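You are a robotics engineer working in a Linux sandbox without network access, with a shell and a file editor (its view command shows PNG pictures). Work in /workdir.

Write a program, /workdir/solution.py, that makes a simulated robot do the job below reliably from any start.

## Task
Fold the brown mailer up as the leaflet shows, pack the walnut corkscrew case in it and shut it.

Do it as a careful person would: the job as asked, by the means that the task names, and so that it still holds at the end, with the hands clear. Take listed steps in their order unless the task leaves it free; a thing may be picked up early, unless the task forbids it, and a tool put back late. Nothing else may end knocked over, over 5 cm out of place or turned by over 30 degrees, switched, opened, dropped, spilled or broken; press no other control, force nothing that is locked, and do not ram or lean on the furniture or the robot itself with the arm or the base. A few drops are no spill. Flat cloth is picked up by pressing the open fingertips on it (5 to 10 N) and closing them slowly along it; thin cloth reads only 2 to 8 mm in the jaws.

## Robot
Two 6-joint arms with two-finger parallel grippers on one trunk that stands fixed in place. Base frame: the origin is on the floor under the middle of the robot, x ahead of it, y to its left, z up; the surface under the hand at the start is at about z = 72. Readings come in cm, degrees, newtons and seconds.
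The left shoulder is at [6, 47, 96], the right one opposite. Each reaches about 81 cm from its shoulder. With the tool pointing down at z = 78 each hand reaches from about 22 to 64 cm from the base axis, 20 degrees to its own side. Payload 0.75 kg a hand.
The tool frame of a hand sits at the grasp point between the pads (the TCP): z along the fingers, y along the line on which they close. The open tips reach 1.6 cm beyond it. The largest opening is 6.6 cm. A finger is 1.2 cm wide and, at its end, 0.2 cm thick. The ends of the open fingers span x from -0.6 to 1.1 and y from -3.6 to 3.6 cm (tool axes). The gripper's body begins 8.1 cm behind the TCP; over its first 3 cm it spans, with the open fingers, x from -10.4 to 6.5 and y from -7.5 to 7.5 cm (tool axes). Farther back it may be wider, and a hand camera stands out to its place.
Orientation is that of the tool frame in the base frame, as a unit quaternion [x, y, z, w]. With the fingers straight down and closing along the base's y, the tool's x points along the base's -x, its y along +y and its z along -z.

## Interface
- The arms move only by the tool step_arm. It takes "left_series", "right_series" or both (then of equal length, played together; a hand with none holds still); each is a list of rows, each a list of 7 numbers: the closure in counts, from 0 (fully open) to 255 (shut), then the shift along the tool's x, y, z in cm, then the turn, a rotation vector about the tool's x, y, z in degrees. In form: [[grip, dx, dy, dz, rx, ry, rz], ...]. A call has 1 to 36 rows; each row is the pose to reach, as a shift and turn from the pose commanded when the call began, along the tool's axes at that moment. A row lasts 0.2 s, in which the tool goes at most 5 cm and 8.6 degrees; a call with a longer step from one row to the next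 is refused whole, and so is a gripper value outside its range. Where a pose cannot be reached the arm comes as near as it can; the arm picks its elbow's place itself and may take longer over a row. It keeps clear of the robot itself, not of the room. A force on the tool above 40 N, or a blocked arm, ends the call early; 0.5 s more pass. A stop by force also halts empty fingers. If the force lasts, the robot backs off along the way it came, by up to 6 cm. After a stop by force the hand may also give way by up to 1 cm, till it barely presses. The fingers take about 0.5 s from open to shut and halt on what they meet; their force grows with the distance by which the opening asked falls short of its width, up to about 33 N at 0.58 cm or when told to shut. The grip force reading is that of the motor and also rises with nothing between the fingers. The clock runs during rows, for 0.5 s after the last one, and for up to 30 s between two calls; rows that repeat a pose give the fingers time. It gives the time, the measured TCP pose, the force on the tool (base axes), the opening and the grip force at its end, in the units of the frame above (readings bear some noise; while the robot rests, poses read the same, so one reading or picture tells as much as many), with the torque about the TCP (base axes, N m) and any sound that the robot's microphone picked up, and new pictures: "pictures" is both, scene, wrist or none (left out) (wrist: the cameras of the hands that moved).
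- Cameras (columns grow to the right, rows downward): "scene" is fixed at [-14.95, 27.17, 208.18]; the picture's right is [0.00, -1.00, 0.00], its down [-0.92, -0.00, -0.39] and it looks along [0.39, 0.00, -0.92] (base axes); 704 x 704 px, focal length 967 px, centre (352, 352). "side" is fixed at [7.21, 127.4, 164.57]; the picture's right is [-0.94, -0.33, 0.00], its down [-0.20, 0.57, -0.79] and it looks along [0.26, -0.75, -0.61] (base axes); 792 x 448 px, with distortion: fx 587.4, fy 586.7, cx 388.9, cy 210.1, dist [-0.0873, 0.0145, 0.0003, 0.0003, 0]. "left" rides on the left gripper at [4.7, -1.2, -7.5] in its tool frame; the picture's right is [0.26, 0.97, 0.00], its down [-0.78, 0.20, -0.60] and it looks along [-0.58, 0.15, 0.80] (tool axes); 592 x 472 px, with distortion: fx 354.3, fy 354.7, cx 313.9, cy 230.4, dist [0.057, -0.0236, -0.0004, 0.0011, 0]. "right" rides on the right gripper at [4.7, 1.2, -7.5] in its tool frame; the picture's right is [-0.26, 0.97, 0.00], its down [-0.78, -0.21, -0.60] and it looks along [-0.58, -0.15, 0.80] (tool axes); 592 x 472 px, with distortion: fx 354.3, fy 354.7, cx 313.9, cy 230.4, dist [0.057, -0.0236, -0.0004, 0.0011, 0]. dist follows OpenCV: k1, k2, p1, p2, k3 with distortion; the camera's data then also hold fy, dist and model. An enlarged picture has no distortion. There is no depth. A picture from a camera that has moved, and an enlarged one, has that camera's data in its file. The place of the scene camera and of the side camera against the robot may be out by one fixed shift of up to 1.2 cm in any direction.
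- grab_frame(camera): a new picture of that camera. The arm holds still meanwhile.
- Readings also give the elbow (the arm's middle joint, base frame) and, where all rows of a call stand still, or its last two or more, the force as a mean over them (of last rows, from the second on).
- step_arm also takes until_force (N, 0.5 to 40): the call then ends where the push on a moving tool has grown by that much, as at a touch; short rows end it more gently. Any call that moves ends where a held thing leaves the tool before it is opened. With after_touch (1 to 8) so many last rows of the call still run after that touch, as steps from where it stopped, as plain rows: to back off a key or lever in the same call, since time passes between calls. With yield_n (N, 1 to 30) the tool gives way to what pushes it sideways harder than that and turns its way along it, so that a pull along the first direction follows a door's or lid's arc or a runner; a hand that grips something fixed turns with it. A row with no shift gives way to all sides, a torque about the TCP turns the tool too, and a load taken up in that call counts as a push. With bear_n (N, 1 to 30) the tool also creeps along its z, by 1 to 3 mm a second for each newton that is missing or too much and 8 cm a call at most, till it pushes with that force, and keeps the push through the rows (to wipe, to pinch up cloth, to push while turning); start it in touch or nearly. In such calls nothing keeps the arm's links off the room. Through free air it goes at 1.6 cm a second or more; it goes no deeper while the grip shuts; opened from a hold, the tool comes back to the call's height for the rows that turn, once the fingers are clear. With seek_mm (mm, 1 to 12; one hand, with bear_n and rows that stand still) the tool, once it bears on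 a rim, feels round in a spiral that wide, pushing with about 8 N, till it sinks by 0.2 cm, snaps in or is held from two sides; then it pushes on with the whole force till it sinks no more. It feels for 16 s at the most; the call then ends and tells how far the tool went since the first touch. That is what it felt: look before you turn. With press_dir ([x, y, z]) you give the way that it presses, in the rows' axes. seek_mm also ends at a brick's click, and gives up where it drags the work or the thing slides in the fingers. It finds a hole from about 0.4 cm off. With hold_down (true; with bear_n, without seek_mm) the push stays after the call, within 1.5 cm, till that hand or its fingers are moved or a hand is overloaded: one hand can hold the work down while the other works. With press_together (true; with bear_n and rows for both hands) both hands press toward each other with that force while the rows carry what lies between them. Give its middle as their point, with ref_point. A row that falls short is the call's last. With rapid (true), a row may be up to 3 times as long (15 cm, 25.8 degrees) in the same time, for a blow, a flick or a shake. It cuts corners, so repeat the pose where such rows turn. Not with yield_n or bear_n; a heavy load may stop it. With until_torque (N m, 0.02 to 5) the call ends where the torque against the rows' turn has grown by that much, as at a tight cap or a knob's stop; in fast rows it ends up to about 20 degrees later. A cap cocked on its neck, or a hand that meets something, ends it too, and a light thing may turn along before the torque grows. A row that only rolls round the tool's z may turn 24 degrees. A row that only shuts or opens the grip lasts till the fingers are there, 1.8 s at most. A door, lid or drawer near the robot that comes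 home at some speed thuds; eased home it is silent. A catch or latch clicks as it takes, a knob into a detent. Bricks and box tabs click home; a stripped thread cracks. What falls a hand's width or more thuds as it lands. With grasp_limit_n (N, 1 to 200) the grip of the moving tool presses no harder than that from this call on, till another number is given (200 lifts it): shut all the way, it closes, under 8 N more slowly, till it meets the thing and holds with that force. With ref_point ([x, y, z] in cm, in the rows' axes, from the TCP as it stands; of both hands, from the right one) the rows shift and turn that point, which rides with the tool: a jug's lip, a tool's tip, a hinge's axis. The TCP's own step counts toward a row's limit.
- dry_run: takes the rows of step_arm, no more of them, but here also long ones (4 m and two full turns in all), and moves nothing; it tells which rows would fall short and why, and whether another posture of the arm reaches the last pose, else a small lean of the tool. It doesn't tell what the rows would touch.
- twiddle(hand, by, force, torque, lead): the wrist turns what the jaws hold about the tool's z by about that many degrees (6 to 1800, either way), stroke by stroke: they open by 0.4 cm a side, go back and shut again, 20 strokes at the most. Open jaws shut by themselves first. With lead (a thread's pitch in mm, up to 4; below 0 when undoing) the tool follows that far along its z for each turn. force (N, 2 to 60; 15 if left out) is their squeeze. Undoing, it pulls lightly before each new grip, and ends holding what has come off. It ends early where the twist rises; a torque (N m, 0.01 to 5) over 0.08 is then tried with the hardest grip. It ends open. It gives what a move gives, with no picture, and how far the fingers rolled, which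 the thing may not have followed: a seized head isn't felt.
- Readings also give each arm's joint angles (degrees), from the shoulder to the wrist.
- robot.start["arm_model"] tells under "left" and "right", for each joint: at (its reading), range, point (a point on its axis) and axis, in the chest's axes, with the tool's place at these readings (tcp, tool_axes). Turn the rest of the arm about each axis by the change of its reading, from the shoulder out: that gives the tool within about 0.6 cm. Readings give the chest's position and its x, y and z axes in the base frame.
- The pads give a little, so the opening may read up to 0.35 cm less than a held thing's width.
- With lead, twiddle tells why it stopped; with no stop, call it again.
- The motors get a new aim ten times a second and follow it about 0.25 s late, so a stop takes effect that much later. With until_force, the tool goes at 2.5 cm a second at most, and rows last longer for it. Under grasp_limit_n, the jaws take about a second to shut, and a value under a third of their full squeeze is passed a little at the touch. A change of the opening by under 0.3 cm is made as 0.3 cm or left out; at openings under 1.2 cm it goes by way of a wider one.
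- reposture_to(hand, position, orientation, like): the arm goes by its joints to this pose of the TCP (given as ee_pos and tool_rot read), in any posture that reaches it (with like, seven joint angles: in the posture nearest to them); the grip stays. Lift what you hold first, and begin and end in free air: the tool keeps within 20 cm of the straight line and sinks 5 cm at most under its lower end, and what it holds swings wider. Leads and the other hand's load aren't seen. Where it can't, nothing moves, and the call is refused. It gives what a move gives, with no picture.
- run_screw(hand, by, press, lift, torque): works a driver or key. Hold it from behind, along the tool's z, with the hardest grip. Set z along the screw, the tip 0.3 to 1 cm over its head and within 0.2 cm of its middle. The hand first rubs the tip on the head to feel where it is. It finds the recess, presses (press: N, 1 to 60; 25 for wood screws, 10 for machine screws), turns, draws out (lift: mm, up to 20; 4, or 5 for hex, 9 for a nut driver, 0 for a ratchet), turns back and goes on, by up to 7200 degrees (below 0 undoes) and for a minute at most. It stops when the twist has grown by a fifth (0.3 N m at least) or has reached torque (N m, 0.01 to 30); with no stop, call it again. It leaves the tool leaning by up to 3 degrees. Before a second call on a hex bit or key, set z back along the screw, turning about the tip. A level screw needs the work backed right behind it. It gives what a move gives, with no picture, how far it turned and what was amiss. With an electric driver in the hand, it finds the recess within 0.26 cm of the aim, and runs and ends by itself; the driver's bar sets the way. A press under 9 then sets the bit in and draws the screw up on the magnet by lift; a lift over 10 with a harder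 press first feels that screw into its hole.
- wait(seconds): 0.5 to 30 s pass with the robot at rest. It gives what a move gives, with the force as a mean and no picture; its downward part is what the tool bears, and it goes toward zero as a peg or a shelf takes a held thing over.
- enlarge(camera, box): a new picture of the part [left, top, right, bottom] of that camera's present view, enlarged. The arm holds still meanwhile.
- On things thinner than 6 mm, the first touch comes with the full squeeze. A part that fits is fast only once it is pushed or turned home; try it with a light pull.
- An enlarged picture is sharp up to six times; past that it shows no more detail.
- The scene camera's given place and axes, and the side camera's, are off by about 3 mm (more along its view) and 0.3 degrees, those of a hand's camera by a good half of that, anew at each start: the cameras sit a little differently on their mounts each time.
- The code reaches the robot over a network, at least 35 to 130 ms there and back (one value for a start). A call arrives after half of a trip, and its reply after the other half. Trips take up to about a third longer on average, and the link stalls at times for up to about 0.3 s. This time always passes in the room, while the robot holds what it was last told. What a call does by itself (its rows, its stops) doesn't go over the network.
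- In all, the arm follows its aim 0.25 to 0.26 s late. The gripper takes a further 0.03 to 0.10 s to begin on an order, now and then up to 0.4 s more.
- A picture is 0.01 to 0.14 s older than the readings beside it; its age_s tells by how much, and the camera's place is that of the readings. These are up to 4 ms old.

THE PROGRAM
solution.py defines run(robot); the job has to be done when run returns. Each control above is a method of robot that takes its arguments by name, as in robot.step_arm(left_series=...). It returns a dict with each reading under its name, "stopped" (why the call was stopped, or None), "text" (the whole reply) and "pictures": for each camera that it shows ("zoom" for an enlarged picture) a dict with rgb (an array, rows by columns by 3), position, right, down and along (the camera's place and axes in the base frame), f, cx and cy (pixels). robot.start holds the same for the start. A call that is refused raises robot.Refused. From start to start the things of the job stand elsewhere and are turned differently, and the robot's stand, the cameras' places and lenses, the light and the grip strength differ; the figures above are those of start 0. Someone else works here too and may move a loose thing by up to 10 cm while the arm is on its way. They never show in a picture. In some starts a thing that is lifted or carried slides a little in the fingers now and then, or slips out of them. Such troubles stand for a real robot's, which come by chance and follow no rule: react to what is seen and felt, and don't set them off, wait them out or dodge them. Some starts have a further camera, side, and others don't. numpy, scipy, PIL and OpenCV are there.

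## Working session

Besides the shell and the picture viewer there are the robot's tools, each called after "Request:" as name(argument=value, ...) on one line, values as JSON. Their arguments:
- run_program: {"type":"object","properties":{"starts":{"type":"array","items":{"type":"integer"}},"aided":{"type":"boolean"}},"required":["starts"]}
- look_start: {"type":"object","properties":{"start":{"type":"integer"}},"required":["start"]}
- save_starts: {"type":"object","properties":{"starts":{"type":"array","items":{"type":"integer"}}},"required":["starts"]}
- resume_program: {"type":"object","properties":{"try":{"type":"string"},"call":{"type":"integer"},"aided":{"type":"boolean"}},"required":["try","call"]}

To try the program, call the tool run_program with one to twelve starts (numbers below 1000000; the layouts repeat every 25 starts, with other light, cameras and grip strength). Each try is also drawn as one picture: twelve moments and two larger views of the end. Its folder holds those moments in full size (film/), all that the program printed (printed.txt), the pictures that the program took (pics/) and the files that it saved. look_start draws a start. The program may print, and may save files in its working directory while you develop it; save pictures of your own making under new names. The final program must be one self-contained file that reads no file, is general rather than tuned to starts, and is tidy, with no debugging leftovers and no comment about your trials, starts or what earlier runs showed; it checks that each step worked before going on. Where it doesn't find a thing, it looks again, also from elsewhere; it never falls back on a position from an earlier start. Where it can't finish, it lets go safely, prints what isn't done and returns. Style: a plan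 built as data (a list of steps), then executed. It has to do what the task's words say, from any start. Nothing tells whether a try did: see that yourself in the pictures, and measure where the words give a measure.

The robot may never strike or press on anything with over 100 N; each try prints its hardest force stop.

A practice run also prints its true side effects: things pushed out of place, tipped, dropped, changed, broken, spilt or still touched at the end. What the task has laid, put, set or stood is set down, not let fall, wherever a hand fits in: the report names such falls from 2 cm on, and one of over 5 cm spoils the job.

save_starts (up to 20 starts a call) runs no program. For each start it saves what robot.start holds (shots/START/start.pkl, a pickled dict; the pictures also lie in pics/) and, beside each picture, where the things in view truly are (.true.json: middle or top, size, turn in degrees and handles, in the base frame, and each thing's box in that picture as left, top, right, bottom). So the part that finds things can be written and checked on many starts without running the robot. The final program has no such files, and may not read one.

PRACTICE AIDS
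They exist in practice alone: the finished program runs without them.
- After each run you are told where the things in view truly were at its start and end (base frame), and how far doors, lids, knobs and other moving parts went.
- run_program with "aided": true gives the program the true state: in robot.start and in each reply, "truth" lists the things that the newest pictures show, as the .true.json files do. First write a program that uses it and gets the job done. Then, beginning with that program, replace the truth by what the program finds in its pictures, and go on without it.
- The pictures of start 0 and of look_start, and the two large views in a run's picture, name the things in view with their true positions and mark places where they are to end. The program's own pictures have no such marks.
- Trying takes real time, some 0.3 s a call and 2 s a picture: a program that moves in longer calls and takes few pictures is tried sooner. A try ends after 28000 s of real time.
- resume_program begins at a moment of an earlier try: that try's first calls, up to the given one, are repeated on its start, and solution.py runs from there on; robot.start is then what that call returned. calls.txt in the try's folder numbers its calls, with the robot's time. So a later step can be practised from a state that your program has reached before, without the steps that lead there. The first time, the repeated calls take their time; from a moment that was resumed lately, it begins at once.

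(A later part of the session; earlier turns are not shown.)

Request:
run_program(starts=[150,151,152,153,157,158,161,163,166,168,170,173])

```text
start 150: the program ran to its end; ended at 1050 s after 427 calls; force stops 1, the hardest at 40 N; side effects: none; picture: runs/097_start150/film.png
truly, at the start (base frame, cm): brown mailer middle [32.6, 7.8, 72.1], turned -92.0 degrees; walnut corkscrew case middle [53.3, -6.8, 73.4], turned 40.0 degrees; brown mailer inside top [33.0, 7.8, 72.3], turned -92.0 degrees; brown mailer right wall top middle [32.1, -6.1, 72.1], turned to 0.0 degrees (shut 90.0, open 0.0); brown mailer right inner wall middle [32.1, -8.8, 72.1], turned to 0.0 degrees (shut 90.0, open 0.0); brown mailer right outer wall middle [32.2, -3.4, 72.1], turned to -0.0 degrees (shut 90.0, open 0.0); brown mailer right back ear middle [39.7, -3.1, 72.1], turned to 0.0 degrees (shut 90.0, open 0.0); brown mailer right front ear middle [24.9, -2.6, 72.1], turned to -0.0 degrees (shut 90.0, open 0.0); brown mailer right lid wing middle [47.4, -2.1, 72.1], turned to 0.0 degrees (shut 90.0, open 0.0); brown mailer back wall middle [40.2, 7.6, 72.1], turned to -0.0 degrees (shut 90.0, open 0.0); brown mailer front wall middle [25.1, 8.1, 72.1], turned to 0.0 degrees (shut 90.0, open 0.0); brown mailer left outer wall middle [33.0, 19.1, 72.1], turned to -0.0 degrees (shut 90.0, open 0.0); brown mailer lid middle [47.6, 7.3, 72.1], turned to -0.0 degrees (shut 90.0, open 0.0); brown mailer left wall top middle [33.1, 21.8, 72.1], turned to -0.0 degrees (shut 90.0, open 0.0); brown mailer left front ear middle [25.6, 18.8, 72.1], turned to -0.0 degrees (shut 90.0, open 0.0); brown mailer left back ear middle [40.4, 18.3, 72.1], turned to 0.0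 degrees (shut 90.0, open 0.0)
truly, at the end (base frame, cm): brown mailer middle [41.7, 2.4, 72.1], turned -86.0 degrees; walnut corkscrew case middle [42.6, 2.9, 73.7], turned 90.0 degrees; brown mailer inside top [42.1, 2.4, 72.3], turned -86.0 degrees; brown mailer left wall top middle [41.1, 10.9, 77.0], turned to 80.4 degrees (shut 90.0, open 0.0); brown mailer left front ear middle [38.1, 10.6, 74.4], turned to 89.4 degrees (shut 90.0, open 0.0); brown mailer left outer wall middle [41.0, 11.2, 74.6], turned to 89.5 degrees (shut 90.0, open 0.0); brown mailer left inner wall middle [41.1, 10.5, 74.7], turned to 98.6 degrees (shut 90.0, open 0.0); brown mailer left lid wing middle [41.2, 9.8, 75.0], turned to 97.7 degrees (shut 90.0, open 0.0); brown mailer left back ear middle [43.9, 11.1, 74.4], turned to 89.4 degrees (shut 90.0, open 0.0); brown mailer right wall top middle [42.3, -6.1, 77.0], turned to 79.6 degrees (shut 90.0, open 0.0); brown mailer right front ear middle [39.4, -6.3, 74.4], turned to 89.4 degrees (shut 90.0, open 0.0); brown mailer right outer wall middle [42.4, -6.4, 74.6], turned to 89.5 degrees (shut 90.0, open 0.0); brown mailer right inner wall middle [42.3, -5.7, 74.8], turned to 99.4 degrees (shut 90.0, open 0.0); brown mailer right lid wing middle [42.3, -5.1, 75.0], turned to 95.9 degrees (shut 90.0, open 0.0); grooved oak batten middle [48.0, 64.0, 81.1], turned -90.0 degrees; brown mailer right back ear middle [45.2, -5.9, 74.4], turned to 89.4 degrees (shut 90.0, open 0.0)
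truly, parts that move: brown mailer right wall top turns from 90 (shut) to 0 (open) degrees: 0 at the start, -0.8 to 98.1 on the way, 79.6 at the end; brown mailer right inner wall turns from 90 (shut) to 0 (open) degrees: 0 at the start, 0 to 111.8 on the way, 99.4 at the end; brown mailer right outer wall turns from 90 (shut) to 0 (open) degrees: -0 at the start, -0.3 to 90.9 on the way, 89.5 at the end; brown mailer right back ear turns from 90 (shut) to 0 (open) degrees: 0 at the start, -29.8 to 147.9 on the way, 89.4 at the end; brown mailer right front ear turns from 90 (shut) to 0 (open) degrees: -0 at the start, -39.8 to 170.2 on the way, 89.4 at the end; brown mailer right lid wing turns from 90 (shut) to 0 (open) degrees: 0 at the start, 0 to 170.6 on the way, 95.9 at the end; brown mailer back wall turns from 90 (shut) to 0 (open) degrees: -0 at the start, -0 to 148.8 on the way, 91.2 at the end; brown mailer front wall turns from 90 (shut) to 0 (open) degrees: 0 at the start, 0 to 149.4 on the way, 89.3 at the end
calibrate the left arm
calibrate the right arm
move the case out of the way of the front wall
set the mailer square for the front wall
feel the table with the left hand
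feel the table with the right hand
raise the front wall
    stopped: stopped in row 9 (right hand): the force on the tool passed its limit at 40 N (the readings are from after the stop); the commanded pose is now the measured one
set the mailer square for the front wall
raise the front wall
set the mailer square for the back wall
lift the lid
raise the back wall
set the mailer square for the first ear
fold in the left back ear
set the mailer square for the ears and side walls
fold in the left front ear
fold in the right back ear
fold in the right front ear
set the back wall upright
raise the right outer wall
roll in the right inner wall
raise the left outer wall
roll in the left inner wall
pack the case
set the mailer square for the lid
fold the right wing
fold the left wing
fold the tuck flap
close the lid
press the lid home
Done: the case is in the mailer and the mailer is shut.

start 151: the program ran to its end; ended at 1039 s after 430 calls; force stops 0; side effects: none; picture: runs/097_start151/film.png
truly, at the start (base frame, cm): brown mailer middle [35.9, 11.2, 72.1], turned -110.0 degrees; walnut corkscrew case middle [45.2, -14.8, 73.4], turned 155.0 degrees; brown mailer inside top [36.3, 11.1, 72.3], turned -110.0 degrees; brown mailer left wall top middle [40.8, 24.3, 72.1], turned to -0.0 degrees (shut 90.0, open 0.0); brown mailer left inner wall middle [41.7, 26.8, 72.1], turned to 0.0 degrees (shut 90.0, open 0.0); brown mailer left outer wall middle [39.8, 21.7, 72.1], turned to -0.0 degrees (shut 90.0, open 0.0); brown mailer left front ear middle [32.7, 23.8, 72.1], turned to -0.0 degrees (shut 90.0, open 0.0); brown mailer left back ear middle [46.6, 18.6, 72.1], turned to 0.0 degrees (shut 90.0, open 0.0); brown mailer front wall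 middle [28.9, 13.8, 72.1], turned to 0.0 degrees (shut 90.0, open 0.0); brown mailer right inner wall middle [30.1, -4.4, 72.1], turned to 0.0 degrees (shut 90.0, open 0.0); brown mailer right wall top middle [31.0, -1.9, 72.1], turned to 0.0 degrees (shut 90.0, open 0.0); brown mailer back wall middle [43.0, 8.6, 72.1], turned to -0.0 degrees (shut 90.0, open 0.0); brown mailer right back ear middle [39.1, -1.4, 72.1], turned to 0.0 degrees (shut 90.0, open 0.0); brown mailer left lid wing middle [53.3, 14.8, 72.1], turned to 0.0 degrees (shut 90.0, open 0.0); brown mailer right outer wall middle [32.0, 0.6, 72.1], turned to -0.0 degrees (shut 90.0, open 0.0); brown mailer right lid wing middle [46.8, -2.9, 72.1], turned to 0.0 degrees (shut 90.0, open 0.0)
truly, at the end (base frame, cm): brown mailer middle [40.5, 1.4, 72.1], turned -88.0 degrees; walnut corkscrew case middle [40.9, 1.4, 73.7], turned -89.0 degrees; brown mailer inside top [40.9, 1.4, 72.3], turned -88.0 degrees; grooved oak batten middle [43.0, 59.0, 81.1], turned -90.0 degrees; brown mailer left wall top middle [40.1, 9.9, 77.0], turned to 80.3 degrees (shut 90.0, open 0.0); brown mailer left front ear middle [37.1, 9.8, 74.4], turned to 89.7 degrees (shut 90.0, open 0.0); brown mailer left outer wall middle [40.1, 10.3, 74.6], turned to 89.5 degrees (shut 90.0, open 0.0); brown mailer left inner wall middle [40.1, 9.6, 74.7], turned to 98.7 degrees (shut 90.0, open 0.0); brown mailer left lid wing middle [40.2, 8.9, 75.0], turned to 98.0 degrees (shut 90.0, open 0.0); brown mailer right wall top middle [40.8, -7.1, 77.0], turned to 79.7 degrees (shut 90.0, open 0.0); brown mailer left back ear middle [43.0, 10.0, 74.4], turned to 89.4 degrees (shut 90.0, open 0.0); grooved oak batten middle [50.0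, 59.0, 81.1], turned -90.0 degrees; brown mailer right front ear middle [37.9, -7.2, 74.4], turned to 89.4 degrees (shut 90.0, open 0.0); brown mailer right outer wall middle [40.8, -7.4, 74.6], turned to 89.5 degrees (shut 90.0, open 0.0); brown mailer right inner wall middle [40.8, -6.7, 74.7], turned to 99.3 degrees (shut 90.0, open 0.0); brown mailer right lid wing middle [40.8, -6.1, 75.0], turned to 97.4 degrees (shut 90.0, open 0.0)
truly, parts that move: brown mailer left wall top turns from 90 (shut) to 0 (open) degrees: -0 at the start, -0 to 98.8 on the way, 80.3 at the end; brown mailer left inner wall turns from 90 (shut) to 0 (open) degrees: 0 at the start, 0 to 109.1 on the way, 98.7 at the end; brown mailer left outer wall turns from 90 (shut) to 0 (open) degrees: -0 at the start, -0 to 90.8 on the way, 89.5 at the end; brown mailer left front ear turns from 90 (shut) to 0 (open) degrees: -0 at the start, -21.2 to 164.6 on the way, 89.7 at the end; brown mailer left back ear turns from 90 (shut) to 0 (open) degrees: 0 at the start, -33.7 to 157.7 on the way, 89.4 at the end; brown mailer front wall turns from 90 (shut) to 0 (open) degrees: 0 at the start, 0 to 143.7 on the way, 89.3 at the end; brown mailer right inner wall turns from 90 (shut) to 0 (open) degrees: 0 at the start, 0 to 108.7 on the way, 99.3 at the end; brown mailer right wall top turns from 90 (shut) to 0 (open) degrees: 0 at the start, -0.7 to 98.5 on the way, 79.7 at the end
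calibrate the left arm
calibrate the right arm
move the case out of the way of the front wall
set the mailer square for the front wall
feel the table with the left hand
feel the table with the right hand
raise the front wall
set the mailer square for the back wall
lift the lid
raise the back wall
set the mailer square for the first ear
fold in the left back ear
set the mailer square for the ears and side walls
fold in the left front ear
fold in the right back ear
fold in the right front ear
set the back wall upright
raise the right outer wall
roll in the right inner wall
raise the left outer wall
set the mailer square for the ears and side walls
roll in the left inner wall
pack the case
    stopped: the jaws did not close on the case
pack the case
pack the case
set the mailer square for the lid
fold the right wing
fold the left wing
fold the tuck flap
close the lid
press the lid home
Done: the case is in the mailer and the mailer is shut.

start 152: the program ran to its end; ended at 1020 s after 409 calls; force stops 0; side effects: none; picture: runs/097_start152/film.png
truly, at the start (base frame, cm): brown mailer middle [29.2, 1.5, 72.1], turned -78.0 degrees; walnut corkscrew case middle [58.2, -10.7, 73.4], turned 57.0 degrees; brown mailer inside top [29.6, 1.6, 72.3], turned -78.0 degrees; brown mailer right inner wall middle [32.7, -14.8, 72.1], turned to 0.0 degrees (shut 90.0, open 0.0); brown mailer right wall top middle [32.1, -12.2, 72.1], turned to 0.0 degrees (shut 90.0, open 0.0); brown mailer right outer wall middle [31.6, -9.5, 72.1], turned to -0.0 degrees (shut 90.0, open 0.0); brown mailer right back ear middle [38.7, -7.4, 72.1], turned to 0.0 degrees (shut 90.0, open 0.0); brown mailer right front ear middle [24.2, -10.5, 72.1], turned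 to -0.0 degrees (shut 90.0, open 0.0); brown mailer right lid wing middle [45.9, -4.5, 72.1], turned to 0.0 degrees (shut 90.0, open 0.0); brown mailer left back ear middle [34.2, 13.5, 72.1], turned to 0.0 degrees (shut 90.0, open 0.0); brown mailer left outer wall middle [26.9, 12.5, 72.1], turned to -0.0 degrees (shut 90.0, open 0.0); brown mailer left wall top middle [26.3, 15.2, 72.1], turned to -0.0 degrees (shut 90.0, open 0.0); brown mailer back wall middle [36.6, 3.1, 72.1], turned to -0.0 degrees (shut 90.0, open 0.0); brown mailer left inner wall middle [25.7, 17.8, 72.1], turned to 0.0 degrees (shut 90.0, open 0.0); brown mailer left lid wing middle [42.0, 13.9, 72.1], turned to 0.0 degrees (shut 90.0, open 0.0); brown mailer front wall middle [21.9, -0.1, 72.1], turned to 0.0 degrees (shut 90.0, open 0.0)
truly, at the end (base frame, cm): brown mailer middle [39.8, 2.2, 72.1], turned -91.0 degrees; walnut corkscrew case middle [40.4, 1.6, 73.7], turned 87.0 degrees; brown mailer inside top [40.2, 2.2, 72.3], turned -91.0 degrees; grooved oak batten middle [43.0, 59.0, 81.1], turned -90.0 degrees; brown mailer left wall top middle [39.9, 10.7, 77.0], turned to 80.5 degrees (shut 90.0, open 0.0); brown mailer left front ear middle [37.0, 10.8, 74.4], turned to 89.4 degrees (shut 90.0, open 0.0); brown mailer left outer wall middle [40.0, 11.1, 74.6], turned to 89.5 degrees (shut 90.0, open 0.0); brown mailer right wall top middle [39.6, -6.3, 77.0], turned to 81.0 degrees (shut 90.0, open 0.0); brown mailer left inner wall middle [39.9, 10.4, 74.7], turned to 98.5 degrees (shut 90.0, open 0.0); brown mailer left lid wing middle [39.9, 9.7, 75.0], turned to 97.7 degrees (shut 90.0, open 0.0); grooved oak batten middle [50.0, 59.0, 81.1], turned -90.0 degrees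; brown mailer right front ear middle [36.6, -6.2, 74.4], turned to 89.4 degrees (shut 90.0, open 0.0); brown mailer left back ear middle [42.8, 10.7, 74.4], turned to 89.4 degrees (shut 90.0, open 0.0); brown mailer right outer wall middle [39.6, -6.6, 74.6], turned to 89.5 degrees (shut 90.0, open 0.0); oval beech biscuit middle [29.3, 61.6, 73.7], turned -90.0 degrees; brown mailer right inner wall middle [39.6, -5.9, 74.7], turned to 98.0 degrees (shut 90.0, open 0.0)
truly, parts that move: brown mailer right inner wall turns from 90 (shut) to 0 (open) degrees: 0 at the start, 0 to 110.3 on the way, 98 at the end; brown mailer right wall top turns from 90 (shut) to 0 (open) degrees: 0 at the start, -0.8 to 98.6 on the way, 81 at the end; brown mailer right outer wall turns from 90 (shut) to 0 (open) degrees: -0 at the start, -0.3 to 90.8 on the way, 89.5 at the end; brown mailer right back ear turns from 90 (shut) to 0 (open) degrees: 0 at the start, -29.9 to 158.8 on the way, 89.4 at the end; brown mailer right front ear turns from 90 (shut) to 0 (open) degrees: -0 at the start, -27.9 to 158.7 on the way, 89.4 at the end; brown mailer right lid wing turns from 90 (shut) to 0 (open) degrees: 0 at the start, 0 to 172 on the way, 97.9 at the end; brown mailer left back ear turns from 90 (shut) to 0 (open) degrees: 0 at the start, -29.9 to 154 on the way, 89.4 at the end; brown mailer left outer wall turns from 90 (shut) to 0 (open) degrees: -0 at the start, -0 to 90.7 on the way, 89.5 at the end
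calibrate the left arm
calibrate the right arm
set the mailer square for the front wall
feel the table with the left hand
feel the table with the right hand
raise the front wall
set the mailer square for the back wall
lift the lid
raise the back wall
set the mailer square for the first ear
fold in the left back ear
set the mailer square for the ears and side walls
fold in the left front ear
fold in the right back ear
fold in the right front ear
set the back wall upright
raise the right outer wall
set the mailer square for the ears and side walls
roll in the right inner wall
raise the left outer wall
roll in the left inner wall
pack the case
fold the right wing
set the mailer square for the lid
fold the left wing
fold the tuck flap
set the mailer square for the lid
close the lid
press the lid home
Done: the case is in the mailer and the mailer is shut.

start 153: the program ran to its end; ended at 1123 s after 452 calls; force stops 0; side effects: none; picture: runs/097_start153/film.png
truly, at the start (base frame, cm): brown mailer middle [37.5, 12.0, 72.1], turned -67.0 degrees; walnut corkscrew case middle [50.6, -14.5, 73.4], turned -172.0 degrees; brown mailer inside top [37.9, 12.2, 72.3], turned -67.0 degrees; brown mailer left outer wall middle [33.1, 22.3, 72.1], turned to -0.0 degrees (shut 90.0, open 0.0); brown mailer left wall top middle [32.0, 24.9, 72.1], turned to -0.0 degrees (shut 90.0, open 0.0); brown mailer left back ear middle [40.1, 24.8, 72.1], turned to 0.0 degrees (shut 90.0, open 0.0); brown mailer left inner wall middle [31.0, 27.3, 72.1], turned to 0.0 degrees (shut 90.0, open 0.0); brown mailer right front ear middle [34.9, -0.7, 72.1], turned to -0.0 degrees (shut 90.0, open 0.0); brown mailer left front ear middle [26.5, 18.9, 72.1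], turned to -0.0 degrees (shut 90.0, open 0.0); brown mailer right inner wall middle [44.1, -3.3, 72.1], turned to 0.0 degrees (shut 90.0, open 0.0); brown mailer back wall middle [44.5, 15.0, 72.1], turned to -0.0 degrees (shut 90.0, open 0.0); brown mailer right wall top middle [43.1, -0.8, 72.1], turned to 0.0 degrees (shut 90.0, open 0.0); brown mailer left lid wing middle [47.6, 26.6, 72.1], turned to 0.0 degrees (shut 90.0, open 0.0); brown mailer right outer wall middle [42.0, 1.7, 72.1], turned to -0.0 degrees (shut 90.0, open 0.0); brown mailer front wall middle [30.6, 9.0, 72.1], turned to 0.0 degrees (shut 90.0, open 0.0); brown mailer lid middle [51.3, 17.9, 72.1], turned to -0.0 degrees (shut 90.0, open 0.0)
truly, at the end (base frame, cm): brown mailer middle [40.7, 2.0, 72.1], turned -89.0 degrees; walnut corkscrew case middle [41.0, 2.0, 73.7], turned -90.0 degrees; brown mailer inside top [41.1, 2.0, 72.3], turned -89.0 degrees; grooved oak batten middle [48.0, 54.0, 81.1], turned -90.0 degrees; brown mailer left wall top middle [40.5, 10.5, 77.0], turned to 81.3 degrees (shut 90.0, open 0.0); oval beech biscuit middle [29.9, 56.6, 73.7], turned -90.0 degrees; oval beech biscuit middle [34.3, 56.6, 73.7], turned -90.0 degrees; brown mailer left front ear middle [37.5, 10.4, 74.4], turned to 89.4 degrees (shut 90.0, open 0.0); brown mailer left outer wall middle [40.5, 10.8, 74.6], turned to 89.5 degrees (shut 90.0, open 0.0); brown mailer left inner wall middle [40.5, 10.1, 74.7], turned to 97.8 degrees (shut 90.0, open 0.0); oval beech biscuit middle [38.7, 56.6, 73.7], turned -90.0 degrees; brown mailer left lid wing middle [40.5, 9.4, 75.0], turned to 97.7 degrees (shut 90.0, open 0.0); brown mailer right wall top middle [40.8, -6.6, 77.0], turned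 to 80.3 degrees (shut 90.0, open 0.0); brown mailer left back ear middle [43.4, 10.5, 74.4], turned to 89.4 degrees (shut 90.0, open 0.0); grooved oak batten middle [55.0, 54.0, 81.1], turned -90.0 degrees; brown mailer right front ear middle [37.9, -6.6, 74.4], turned to 89.4 degrees (shut 90.0, open 0.0)
truly, parts that move: brown mailer left outer wall turns from 90 (shut) to 0 (open) degrees: -0 at the start, -0 to 90.7 on the way, 89.5 at the end; brown mailer left wall top turns from 90 (shut) to 0 (open) degrees: -0 at the start, -0 to 98.7 on the way, 81.3 at the end; brown mailer left back ear turns from 90 (shut) to 0 (open) degrees: 0 at the start, -31.6 to 160.3 on the way, 89.4 at the end; brown mailer left inner wall turns from 90 (shut) to 0 (open) degrees: 0 at the start, 0 to 109.5 on the way, 97.8 at the end; brown mailer right front ear turns from 90 (shut) to 0 (open) degrees: -0 at the start, -30.2 to 169 on the way, 89.4 at the end; brown mailer left front ear turns from 90 (shut) to 0 (open) degrees: -0 at the start, -30.2 to 155.6 on the way, 89.4 at the end; brown mailer right inner wall turns from 90 (shut) to 0 (open) degrees: 0 at the start, 0 to 110 on the way, 98.7 at the end; brown mailer back wall turns from 90 (shut) to 0 (open) degrees: -0 at the start, -0 to 149.3 on the way, 91.2 at the end
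calibrate the left arm
calibrate the right arm
move the case out of the way of the front wall
set the mailer square for the front wall
feel the table with the left hand
feel the table with the right hand
raise the front wall
set the mailer square for the back wall
lift the lid
raise the back wall
set the mailer square for the first ear
fold in the left back ear
set the mailer square for the ears and side walls
fold in the left front ear
fold in the right back ear
fold in the right front ear
set the back wall upright
raise the right outer wall
raise the right outer wall
roll in the right inner wall
set the mailer square for the ears and side walls
raise the left outer wall
roll in the left inner wall
pack the case
set the mailer square for the lid
fold the right wing
fold the left wing
set the mailer square for the lid
fold the tuck flap
set the mailer square for the lid
close the lid
press the lid home
Done: the case is in the mailer and the mailer is shut.

start 157: the program ran to its end; ended at 1134 s after 455 calls; force stops 0; side effects: none; picture: runs/097_start157/film.png
truly, at the start (base frame, cm): brown mailer middle [32.7, 9.1, 72.1], turned -78.0 degrees; walnut corkscrew case middle [43.7, -10.1, 73.4], turned -134.0 degrees; brown mailer inside top [33.1, 9.1, 72.3], turned -78.0 degrees; brown mailer right inner wall middle [36.1, -7.2, 72.1], turned to 0.0 degrees (shut 90.0, open 0.0); brown mailer right wall top middle [35.5, -4.6, 72.1], turned to 0.0 degrees (shut 90.0, open 0.0); brown mailer right outer wall middle [35.0, -2.0, 72.1], turned to -0.0 degrees (shut 90.0, open 0.0); brown mailer right front ear middle [27.6, -2.9, 72.1], turned to -0.0 degrees (shut 90.0, open 0.0); brown mailer left outer wall middle [30.4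, 20.1, 72.1], turned to -0.0 degrees (shut 90.0, open 0.0); brown mailer right back ear middle [42.1, 0.1, 72.1], turned to 0.0 degrees (shut 90.0, open 0.0); brown mailer left back ear middle [37.8, 21.0, 72.1], turned to 0.0 degrees (shut 90.0, open 0.0); brown mailer left wall top middle [29.9, 22.8, 72.1], turned to -0.0 degrees (shut 90.0, open 0.0); brown mailer back wall middle [40.1, 10.6, 72.1], turned to -0.0 degrees (shut 90.0, open 0.0); brown mailer left front ear middle [23.3, 18.0, 72.1], turned to -0.0 degrees (shut 90.0, open 0.0); brown mailer front wall middle [25.3, 7.5, 72.1], turned to 0.0 degrees (shut 90.0, open 0.0); brown mailer left inner wall middle [29.4, 25.4, 72.1], turned to 0.0 degrees (shut 90.0, open 0.0); brown mailer left lid wing middle [45.6, 21.3, 72.1], turned to 0.0 degrees (shut 90.0, open 0.0)
truly, at the end (base frame, cm): brown mailer middle [40.3, 1.1, 72.1], turned -89.0 degrees; walnut corkscrew case middle [40.9, 0.5, 73.7], turned -91.0 degrees; brown mailer inside top [40.7, 1.1, 72.3], turned -89.0 degrees; brown mailer left wall top middle [40.2, 9.6, 77.0], turned to 81.2 degrees (shut 90.0, open 0.0); brown mailer left front ear middle [37.2, 9.5, 74.4], turned to 89.4 degrees (shut 90.0, open 0.0); brown mailer left outer wall middle [40.2, 9.9, 74.6], turned to 89.5 degrees (shut 90.0, open 0.0); brown mailer left inner wall middle [40.2, 9.2, 74.7], turned to 97.8 degrees (shut 90.0, open 0.0); brown mailer left lid wing middle [40.2, 8.5, 75.0], turned to 98.0 degrees (shut 90.0, open 0.0); brown mailer right wall top middle [40.4, -7.5, 77.0], turned to 82.0 degrees (shut 90.0, open 0.0); brown mailer left back ear middle [43.1, 9.6, 74.4], turned to 89.4 degrees (shut 90.0, open 0.0); brown mailer right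 front ear middle [37.4, -7.5, 74.4], turned to 89.4 degrees (shut 90.0, open 0.0); brown mailer right outer wall middle [40.4, -7.8, 74.6], turned to 89.5 degrees (shut 90.0, open 0.0); brown mailer right inner wall middle [40.4, -7.1, 74.7], turned to 97.0 degrees (shut 90.0, open 0.0); brown mailer right lid wing middle [40.4, -6.4, 75.0], turned to 97.4 degrees (shut 90.0, open 0.0); brown mailer right back ear middle [43.3, -7.4, 74.4], turned to 89.4 degrees (shut 90.0, open 0.0); grooved oak batten middle [48.0, 64.0, 81.1], turned -90.0 degrees
truly, parts that move: brown mailer right inner wall turns from 90 (shut) to 0 (open) degrees: 0 at the start, 0 to 109.8 on the way, 97 at the end; brown mailer right wall top turns from 90 (shut) to 0 (open) degrees: 0 at the start, -0.8 to 98.5 on the way, 82 at the end; brown mailer right outer wall turns from 90 (shut) to 0 (open) degrees: -0 at the start, -0.3 to 90.8 on the way, 89.5 at the end; brown mailer right front ear turns from 90 (shut) to 0 (open) degrees: -0 at the start, -33.3 to 163.1 on the way, 89.4 at the end; brown mailer left outer wall turns from 90 (shut) to 0 (open) degrees: -0 at the start, -0 to 90.7 on the way, 89.5 at the end; brown mailer right back ear turns from 90 (shut) to 0 (open) degrees: 0 at the start, -30 to 156.4 on the way, 89.4 at the end; brown mailer left back ear turns from 90 (shut) to 0 (open) degrees: 0 at the start, -30 to 153.9 on the way, 89.4 at the end; brown mailer left wall top turns from 90 (shut) to 0 (open) degrees: -0 at the start, -0 to 99 on the way, 81.2 at the end
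calibrate the left arm
calibrate the right arm
move the case out of the way of the front wall
set the mailer square for the front wall
feel the table with the left hand
feel the table with the right hand
raise the front wall
    stopped: the finger slipped off the edge
set the mailer square for the front wall
raise the front wall
set the mailer square for the back wall
lift the lid
raise the back wall
set the mailer square for the first ear
fold in the left back ear
set the mailer square for the ears and side walls
fold in the left front ear
fold in the right back ear
fold in the right front ear
set the back wall upright
raise the right outer wall
set the mailer square for the ears and side walls
roll in the right inner wall
raise the left outer wall
roll in the left inner wall
set the mailer square for packing
pack the case
set the mailer square for the lid
fold the right wing
fold the left wing
fold the tuck flap
set the mailer square for the lid
close the lid
press the lid home
Done: the case is in the mailer and the mailer is shut.

start 158: the program ran to its end; ended at 991 s after 401 calls; force stops 0; side effects: none; picture: runs/097_start158/film.png
truly, at the start (base frame, cm): brown mailer middle [38.2, 11.8, 72.1], turned -90.0 degrees; walnut corkscrew case middle [39.7, -17.5, 73.4], turned -24.0 degrees; brown mailer inside top [38.6, 11.8, 72.3], turned -90.0 degrees; brown mailer right inner wall middle [38.2, -4.9, 72.1], turned to 0.0 degrees (shut 90.0, open 0.0); brown mailer right wall top middle [38.2, -2.2, 72.1], turned to 0.0 degrees (shut 90.0, open 0.0); brown mailer right outer wall middle [38.2, 0.5, 72.1], turned to -0.0 degrees (shut 90.0, open 0.0); brown mailer right back ear middle [45.6, 1.1, 72.1], turned to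 0.0 degrees (shut 90.0, open 0.0); brown mailer right front ear middle [30.8, 1.1, 72.1], turned to -0.0 degrees (shut 90.0, open 0.0); brown mailer left outer wall middle [38.2, 23.0, 72.1], turned to -0.0 degrees (shut 90.0, open 0.0); brown mailer left wall top middle [38.2, 25.8, 72.1], turned to -0.0 degrees (shut 90.0, open 0.0); brown mailer left front ear middle [30.8, 22.5, 72.1], turned to -0.0 degrees (shut 90.0, open 0.0); brown mailer left inner wall middle [38.2, 28.4, 72.1], turned to 0.0 degrees (shut 90.0, open 0.0); brown mailer left back ear middle [45.6, 22.5, 72.1], turned to 0.0 degrees (shut 90.0, open 0.0); brown mailer front wall middle [30.7, 11.8, 72.1], turned to 0.0 degrees (shut 90.0, open 0.0); brown mailer back wall middle [45.8, 11.8, 72.1], turned to -0.0 degrees (shut 90.0, open 0.0); brown mailer right lid wing middle [53.3, 2.4, 72.1], turned to 0.0 degrees (shut 90.0, open 0.0)
truly, at the end (base frame, cm): brown mailer middle [40.0, 1.9, 72.1], turned -92.0 degrees; walnut corkscrew case middle [40.3, 1.6, 73.7], turned 88.0 degrees; brown mailer inside top [40.4, 1.9, 72.3], turned -92.0 degrees; grooved oak batten middle [48.0, 54.0, 81.1], turned -90.0 degrees; brown mailer left wall top middle [40.3, 10.4, 77.0], turned to 80.7 degrees (shut 90.0, open 0.0); oval beech biscuit middle [29.9, 56.6, 73.7], turned -90.0 degrees; oval beech biscuit middle [34.3, 56.6, 73.7], turned -90.0 degrees; brown mailer left front ear middle [37.3, 10.5, 74.4], turned to 89.4 degrees (shut 90.0, open 0.0); brown mailer left outer wall middle [40.3, 10.7, 74.6], turned to 89.5 degrees (shut 90.0, open 0.0); brown mailer right wall top middle [39.8, -6.6, 77.0], turned to 79.8 degrees (shut 90.0, open 0.0); oval beech biscuit middle [38.7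, 56.6, 73.7], turned -90.0 degrees; brown mailer left inner wall middle [40.3, 10.0, 74.7], turned to 98.3 degrees (shut 90.0, open 0.0); brown mailer left lid wing middle [40.3, 9.4, 75.0], turned to 97.7 degrees (shut 90.0, open 0.0); grooved oak batten middle [55.0, 54.0, 81.1], turned -90.0 degrees; brown mailer right front ear middle [36.8, -6.5, 74.4], turned to 89.4 degrees (shut 90.0, open 0.0); brown mailer left back ear middle [43.2, 10.3, 74.4], turned to 89.4 degrees (shut 90.0, open 0.0)
truly, parts that move: brown mailer right inner wall turns from 90 (shut) to 0 (open) degrees: 0 at the start, 0 to 111 on the way, 99.2 at the end; brown mailer right wall top turns from 90 (shut) to 0 (open) degrees: 0 at the start, -0.9 to 97.7 on the way, 79.8 at the end; brown mailer right outer wall turns from 90 (shut) to 0 (open) degrees: -0 at the start, -0.3 to 90.8 on the way, 89.5 at the end; brown mailer right back ear turns from 90 (shut) to 0 (open) degrees: 0 at the start, -32.4 to 152.2 on the way, 89.4 at the end; brown mailer right front ear turns from 90 (shut) to 0 (open) degrees: -0 at the start, -20.4 to 164.5 on the way, 89.4 at the end; brown mailer left outer wall turns from 90 (shut) to 0 (open) degrees: -0 at the start, -0.1 to 90.8 on the way, 89.5 at the end; brown mailer left wall top turns from 90 (shut) to 0 (open) degrees: -0 at the start, -0 to 98.6 on the way, 80.7 at the end; brown mailer left front ear turns from 90 (shut) to 0 (open) degrees: -0 at the start, -20.4 to 166.7 on the way, 89.4 at the end
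calibrate the left arm
calibrate the right arm
move the case out of the way of the front wall
set the mailer square for the front wall
feel the table with the left hand
feel the table with the right hand
raise the front wall
set the mailer square for the back wall
lift the lid
raise the back wall
set the mailer square for the first ear
fold in the left back ear
set the mailer square for the ears and side walls
fold in the left front ear
fold in the right back ear
fold in the right front ear
set the back wall upright
raise the right outer wall
roll in the right inner wall
raise the left outer wall
roll in the left inner wall
pack the case
set the mailer square for the lid
fold the right wing
fold the left wing
fold the tuck flap
close the lid
press the lid home
Done: the case is in the mailer and the mailer is shut.

start 161: the program ran to its end; ended at 1139 s after 470 calls; force stops 0; side effects: none; picture: runs/097_start161/film.png
truly, at the start (base frame, cm): brown mailer middle [36.6, 15.6, 72.1], turned -62.0 degrees; walnut corkscrew case middle [55.6, -7.8, 73.4], turned -121.0 degrees; brown mailer inside top [37.0, 15.7, 72.3], turned -62.0 degrees; brown mailer right front ear middle [35.1, 2.6, 72.1], turned to -0.0 degrees (shut 90.0, open 0.0); brown mailer left back ear middle [38.1, 28.5, 72.1], turned to 0.0 degrees (shut 90.0, open 0.0); brown mailer right inner wall middle [44.5, 0.9, 72.1], turned to 0.0 degrees (shut 90.0, open 0.0); brown mailer right wall top middle [43.2, 3.2, 72.1], turned to 0.0 degrees (shut 90.0, open 0.0); brown mailer left outer wall middle [31.3, 25.5, 72.1], turned to -0.0 degrees (shut 90.0, open 0.0); brown mailer right outer wall middle [41.9, 5.6, 72.1], turned to -0.0 degrees (shut 90.0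, open 0.0); brown mailer left wall top middle [30.1, 27.9, 72.1], turned to -0.0 degrees (shut 90.0, open 0.0); brown mailer left lid wing middle [45.5, 30.9, 72.1], turned to 0.0 degrees (shut 90.0, open 0.0); brown mailer back wall middle [43.3, 19.1, 72.1], turned to -0.0 degrees (shut 90.0, open 0.0); brown mailer left inner wall middle [28.8, 30.2, 72.1], turned to 0.0 degrees (shut 90.0, open 0.0); brown mailer lid middle [49.8, 22.6, 72.1], turned to -0.0 degrees (shut 90.0, open 0.0); brown mailer left front ear middle [25.1, 21.5, 72.1], turned to -0.0 degrees (shut 90.0, open 0.0); brown mailer front wall middle [30.0, 12.0, 72.1], turned to 0.0 degrees (shut 90.0, open 0.0)
truly, at the end (base frame, cm): brown mailer middle [40.7, 1.0, 72.1], turned -89.0 degrees; walnut corkscrew case middle [41.4, 0.7, 73.7], turned -88.0 degrees; brown mailer inside top [41.1, 1.0, 72.3], turned -89.0 degrees; brown mailer left wall top middle [40.7, 9.5, 77.0], turned to 81.7 degrees (shut 90.0, open 0.0); brown mailer left front ear middle [37.7, 9.4, 74.4], turned to 89.4 degrees (shut 90.0, open 0.0); brown mailer left outer wall middle [40.6, 9.8, 74.6], turned to 89.5 degrees (shut 90.0, open 0.0); brown mailer left inner wall middle [40.7, 9.1, 74.7], turned to 97.4 degrees (shut 90.0, open 0.0); brown mailer right wall top middle [40.8, -7.6, 77.0], turned to 81.6 degrees (shut 90.0, open 0.0); brown mailer left lid wing middle [40.7, 8.5, 75.0], turned to 95.3 degrees (shut 90.0, open 0.0); brown mailer left back ear middle [43.5, 9.5, 74.4], turned to 89.4 degrees (shut 90.0, open 0.0); brown mailer right front ear middle [37.9, -7.6, 74.4], turned to 89.4 degrees (shut 90.0, open 0.0); brown mailer right outer wall middle [40.8, -7.9, 74.6], turned to 89.5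 degrees (shut 90.0, open 0.0); brown mailer right inner wall middle [40.8, -7.2, 74.7], turned to 97.5 degrees (shut 90.0, open 0.0); brown mailer right lid wing middle [40.8, -6.6, 75.0], turned to 95.7 degrees (shut 90.0, open 0.0); brown mailer right back ear middle [43.7, -7.5, 74.4], turned to 89.4 degrees (shut 90.0, open 0.0); grooved oak batten middle [48.0, 64.0, 81.1], turned -90.0 degrees
truly, parts that move: brown mailer right front ear turns from 90 (shut) to 0 (open) degrees: -0 at the start, -19 to 162.2 on the way, 89.4 at the end; brown mailer left back ear turns from 90 (shut) to 0 (open) degrees: 0 at the start, -29.8 to 155.1 on the way, 89.4 at the end; brown mailer right inner wall turns from 90 (shut) to 0 (open) degrees: 0 at the start, 0 to 109.1 on the way, 97.5 at the end; brown mailer right wall top turns from 90 (shut) to 0 (open) degrees: 0 at the start, -0.7 to 97.9 on the way, 81.6 at the end; brown mailer left outer wall turns from 90 (shut) to 0 (open) degrees: -0 at the start, -0 to 90.7 on the way, 89.5 at the end; brown mailer right outer wall turns from 90 (shut) to 0 (open) degrees: -0 at the start, -0.5 to 90.7 on the way, 89.5 at the end; brown mailer left wall top turns from 90 (shut) to 0 (open) degrees: -0 at the start, -0 to 98.9 on the way, 81.7 at the end; brown mailer left lid wing turns from 90 (shut) to 0 (open) degrees: 0 at the start, 0 to 169.1 on the way, 95.3 at the end
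calibrate the left arm
calibrate the right arm
move the case out of the way of the front wall
set the mailer square for the front wall
set the mailer square for the front wall
set the mailer square for the front wall
calibrate the left arm at the place of work
calibrate the right arm at the place of work
feel the table with the left hand
feel the table with the right hand
raise the front wall
set the mailer square for the back wall
lift the lid
raise the back wall
set the mailer square for the first ear
fold in the left back ear
set the mailer square for the ears and side walls
fold in the left front ear
fold in the right back ear
fold in the right front ear
set the back wall upright
raise the right outer wall
set the mailer square for the ears and side walls
roll in the right inner wall
raise the left outer wall
roll in the left inner wall
pack the case
set the mailer square for the lid
fold the right wing
fold the left wing
fold the tuck flap
set the mailer square for the lid
close the lid
press the lid home
Done: the case is in the mailer and the mailer is shut.

start 163: the program ran to its end; ended at 1069 s after 431 calls; force stops 0; side effects: none; picture: runs/097_start163/film.png
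truly, at the start (base frame, cm): brown mailer middle [34.7, 7.7, 72.1], turned -81.0 degrees; walnut corkscrew case middle [55.5, -11.3, 73.4], turned 104.0 degrees; brown mailer inside top [35.1, 7.7, 72.3], turned -81.0 degrees; brown mailer right inner wall middle [37.2, -8.8, 72.1], turned to 0.0 degrees (shut 90.0, open 0.0); brown mailer right wall top middle [36.8, -6.1, 72.1], turned to 0.0 degrees (shut 90.0, open 0.0); brown mailer right outer wall middle [36.4, -3.4, 72.1], turned to -0.0 degrees (shut 90.0, open 0.0); brown mailer right back ear middle [43.6, -1.8, 72.1], turned to 0.0 degrees (shut 90.0, open 0.0); brown mailer left back ear middle [40.4, 19.4, 72.1], turned to 0.0 degrees (shut 90.0, open 0.0); brown mailer right front ear middle [29.0, -4.0, 72.1], turned to -0.0 degrees (shut 90.0, open 0.0); brown mailer left outer wall middle [33.0, 18.8, 72.1], turned to -0.0 degrees (shut 90.0, open 0.0); brown mailer back wall middle [42.1, 8.8, 72.1], turned to -0.0 degrees (shut 90.0, open 0.0); brown mailer left wall top middle [32.6, 21.5, 72.1], turned to -0.0 degrees (shut 90.0, open 0.0); brown mailer left lid wing middle [48.1, 19.3, 72.1], turned to 0.0 degrees (shut 90.0, open 0.0); brown mailer left inner wall middle [32.2, 24.1, 72.1], turned to 0.0 degrees (shut 90.0, open 0.0); brown mailer lid middle [49.4, 9.9, 72.1], turned to -0.0 degrees (shut 90.0, open 0.0); brown mailer right lid wing middle [51.0, 0.7, 72.1], turned to 0.0 degrees (shut 90.0, open 0.0)
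truly, at the end (base frame, cm): brown mailer middle [40.6, 1.3, 72.1], turned -87.0 degrees; walnut corkscrew case middle [40.9, 1.0, 73.7], turned 91.0 degrees; brown mailer inside top [41.0, 1.3, 72.3], turned -87.0 degrees; brown mailer left wall top middle [40.2, 9.8, 77.0], turned to 80.8 degrees (shut 90.0, open 0.0); grooved oak batten middle [43.0, 59.0, 81.1], turned -90.0 degrees; brown mailer left front ear middle [37.2, 9.7, 74.4], turned to 89.4 degrees (shut 90.0, open 0.0); brown mailer left outer wall middle [40.2, 10.2, 74.6], turned to 89.5 degrees (shut 90.0, open 0.0); brown mailer left inner wall middle [40.2, 9.4, 74.7], turned to 98.2 degrees (shut 90.0, open 0.0); brown mailer left lid wing middle [40.2, 8.8, 75.0], turned to 97.4 degrees (shut 90.0, open 0.0); brown mailer right wall top middle [41.0, -7.2, 77.0], turned to 80.9 degrees (shut 90.0, open 0.0); brown mailer left back ear middle [43.1, 10.0, 74.4], turned to 89.4 degrees (shut 90.0, open 0.0); grooved oak batten middle [50.0, 59.0, 81.1], turned -90.0 degrees; brown mailer right front ear middle [38.0, -7.3, 74.4], turned to 89.4 degrees (shut 90.0, open 0.0); brown mailer right outer wall middle [41.0, -7.5, 74.6], turned to 89.5 degrees (shut 90.0, open 0.0); brown mailer right inner wall middle [41.0, -6.8, 74.7], turned to 98.1 degrees (shut 90.0, open 0.0); brown mailer right lid wing middle [41.0, -6.1, 75.0], turned to 98.1 degrees (shut 90.0, open 0.0)
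truly, parts that move: brown mailer right inner wall turns from 90 (shut) to 0 (open) degrees: 0 at the start, 0 to 109.8 on the way, 98.1 at the end; brown mailer right wall top turns from 90 (shut) to 0 (open) degrees: 0 at the start, -0.7 to 98.2 on the way, 80.9 at the end; brown mailer right outer wall turns from 90 (shut) to 0 (open) degrees: -0 at the start, -0.5 to 90.8 on the way, 89.5 at the end; brown mailer right back ear turns from 90 (shut) to 0 (open) degrees: 0 at the start, -31.1 to 157.5 on the way, 89.4 at the end; brown mailer left back ear turns from 90 (shut) to 0 (open) degrees: 0 at the start, -31.1 to 157.5 on the way, 89.4 at the end; brown mailer right front ear turns from 90 (shut) to 0 (open) degrees: -0 at the start, -22.6 to 165 on the way, 89.4 at the end; brown mailer left outer wall turns from 90 (shut) to 0 (open) degrees: -0 at the start, -0 to 90.7 on the way, 89.5 at the end; brown mailer back wall turns from 90 (shut) to 0 (open) degrees: -0 at the start, -0 to 149.1 on the way, 91.2 at the end
calibrate the left arm
calibrate the right arm
move the case out of the way of the front wall
move the case out of the way of the front wall
set the mailer square for the front wall
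feel the table with the left hand
feel the table with the right hand
raise the front wall
set the mailer square for the back wall
lift the lid
raise the back wall
set the mailer square for the first ear
fold in the left back ear
set the mailer square for the ears and side walls
fold in the left front ear
fold in the right back ear
fold in the right front ear
set the back wall upright
raise the right outer wall
set the mailer square for the ears and side walls
roll in the right inner wall
raise the left outer wall
roll in the left inner wall
set the mailer square for packing
pack the case
set the mailer square for the lid
fold the right wing
fold the left wing
fold the tuck flap
close the lid
press the lid home
Done: the case is in the mailer and the mailer is shut.

start 166: the program ran to its end; ended at 1078 s after 434 calls; force stops 0; side effects: none; picture: runs/097_start166/film.png
truly, at the start (base frame, cm): brown mailer middle [34.7, 10.4, 72.1], turned -79.0 degrees; walnut corkscrew case middle [50.5, -5.2, 73.4], turned 175.0 degrees; brown mailer inside top [35.1, 10.5, 72.3], turned -79.0 degrees; brown mailer left back ear middle [39.9, 22.3, 72.1], turned to 0.0 degrees (shut 90.0, open 0.0); brown mailer left wall top middle [32.0, 24.1, 72.1], turned to -0.0 degrees (shut 90.0, open 0.0); brown mailer left inner wall middle [31.5, 26.7, 72.1], turned to 0.0 degrees (shut 90.0, open 0.0); brown mailer left outer wall middle [32.5, 21.4, 72.1], turned to -0.0 degrees (shut 90.0, open 0.0); brown mailer left lid wing middle [47.7, 22.6, 72.1], turned to 0.0 degrees (shut 90.0, open 0.0); brown mailer left front ear middle [25.4, 19.5, 72.1], turned to -0.0 degrees (shut 90.0, open 0.0); brown mailer back wall middle [42.1, 11.9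, 72.1], turned to -0.0 degrees (shut 90.0, open 0.0); brown mailer lid middle [49.4, 13.3, 72.1], turned to -0.0 degrees (shut 90.0, open 0.0); brown mailer front wall middle [27.3, 9.0, 72.1], turned to 0.0 degrees (shut 90.0, open 0.0); brown mailer right inner wall middle [37.9, -5.9, 72.1], turned to 0.0 degrees (shut 90.0, open 0.0); brown mailer right wall top middle [37.4, -3.3, 72.1], turned to 0.0 degrees (shut 90.0, open 0.0); brown mailer right front ear middle [29.5, -1.5, 72.1], turned to -0.0 degrees (shut 90.0, open 0.0); brown mailer right outer wall middle [36.9, -0.6, 72.1], turned to -0.0 degrees (shut 90.0, open 0.0)
truly, at the end (base frame, cm): brown mailer middle [40.3, 1.2, 72.1], turned -89.0 degrees; walnut corkscrew case middle [40.8, 1.0, 73.7], turned -90.0 degrees; brown mailer inside top [40.7, 1.2, 72.3], turned -89.0 degrees; brown mailer left wall top middle [40.2, 9.8, 77.0], turned to 81.2 degrees (shut 90.0, open 0.0); grooved oak batten middle [43.0, 59.0, 81.1], turned -90.0 degrees; brown mailer left front ear middle [37.3, 9.7, 74.4], turned to 89.4 degrees (shut 90.0, open 0.0); brown mailer left outer wall middle [40.2, 10.1, 74.6], turned to 89.5 degrees (shut 90.0, open 0.0); brown mailer left inner wall middle [40.2, 9.4, 74.7], turned to 97.9 degrees (shut 90.0, open 0.0); brown mailer left lid wing middle [40.3, 8.7, 75.0], turned to 98.1 degrees (shut 90.0, open 0.0); brown mailer right wall top middle [40.5, -7.3, 77.0], turned to 81.6 degrees (shut 90.0, open 0.0); brown mailer left back ear middle [43.1, 9.8, 74.4], turned to 89.4 degrees (shut 90.0, open 0.0); grooved oak batten middle [50.0, 59.0, 81.1], turned -90.0 degrees; brown mailer right front ear middle [37.5, -7.3, 74.4], turned to 89.4 degrees (shut 90.0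, open 0.0); brown mailer right outer wall middle [40.5, -7.6, 74.6], turned to 89.5 degrees (shut 90.0, open 0.0); brown mailer right inner wall middle [40.5, -6.9, 74.7], turned to 97.5 degrees (shut 90.0, open 0.0); brown mailer right lid wing middle [40.5, -6.2, 75.0], turned to 97.9 degrees (shut 90.0, open 0.0)
truly, parts that move: brown mailer left back ear turns from 90 (shut) to 0 (open) degrees: 0 at the start, -30 to 152.3 on the way, 89.4 at the end; brown mailer left wall top turns from 90 (shut) to 0 (open) degrees: -0 at the start, -0 to 99.1 on the way, 81.2 at the end; brown mailer left inner wall turns from 90 (shut) to 0 (open) degrees: 0 at the start, 0 to 110.1 on the way, 97.9 at the end; brown mailer left outer wall turns from 90 (shut) to 0 (open) degrees: -0 at the start, -0 to 90.6 on the way, 89.5 at the end; brown mailer left lid wing turns from 90 (shut) to 0 (open) degrees: 0 at the start, 0 to 172 on the way, 98.1 at the end; brown mailer left front ear turns from 90 (shut) to 0 (open) degrees: -0 at the start, -31.9 to 160.8 on the way, 89.4 at the end; brown mailer back wall turns from 90 (shut) to 0 (open) degrees: -0 at the start, -0 to 148.9 on the way, 91.2 at the end; brown mailer lid turns from 90 (shut) to 0 (open) degrees: -0 at the start, -9.5 to 91.5 on the way, 91.5 at the end
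calibrate the left arm
calibrate the right arm
move the case out of the way of the front wall
set the mailer square for the front wall
feel the table with the left hand
feel the table with the right hand
raise the front wall
set the mailer square for the back wall
lift the lid
raise the back wall
set the mailer square for the first ear
fold in the left back ear
set the mailer square for the ears and side walls
fold in the left front ear
fold in the right back ear
fold in the right front ear
set the back wall upright
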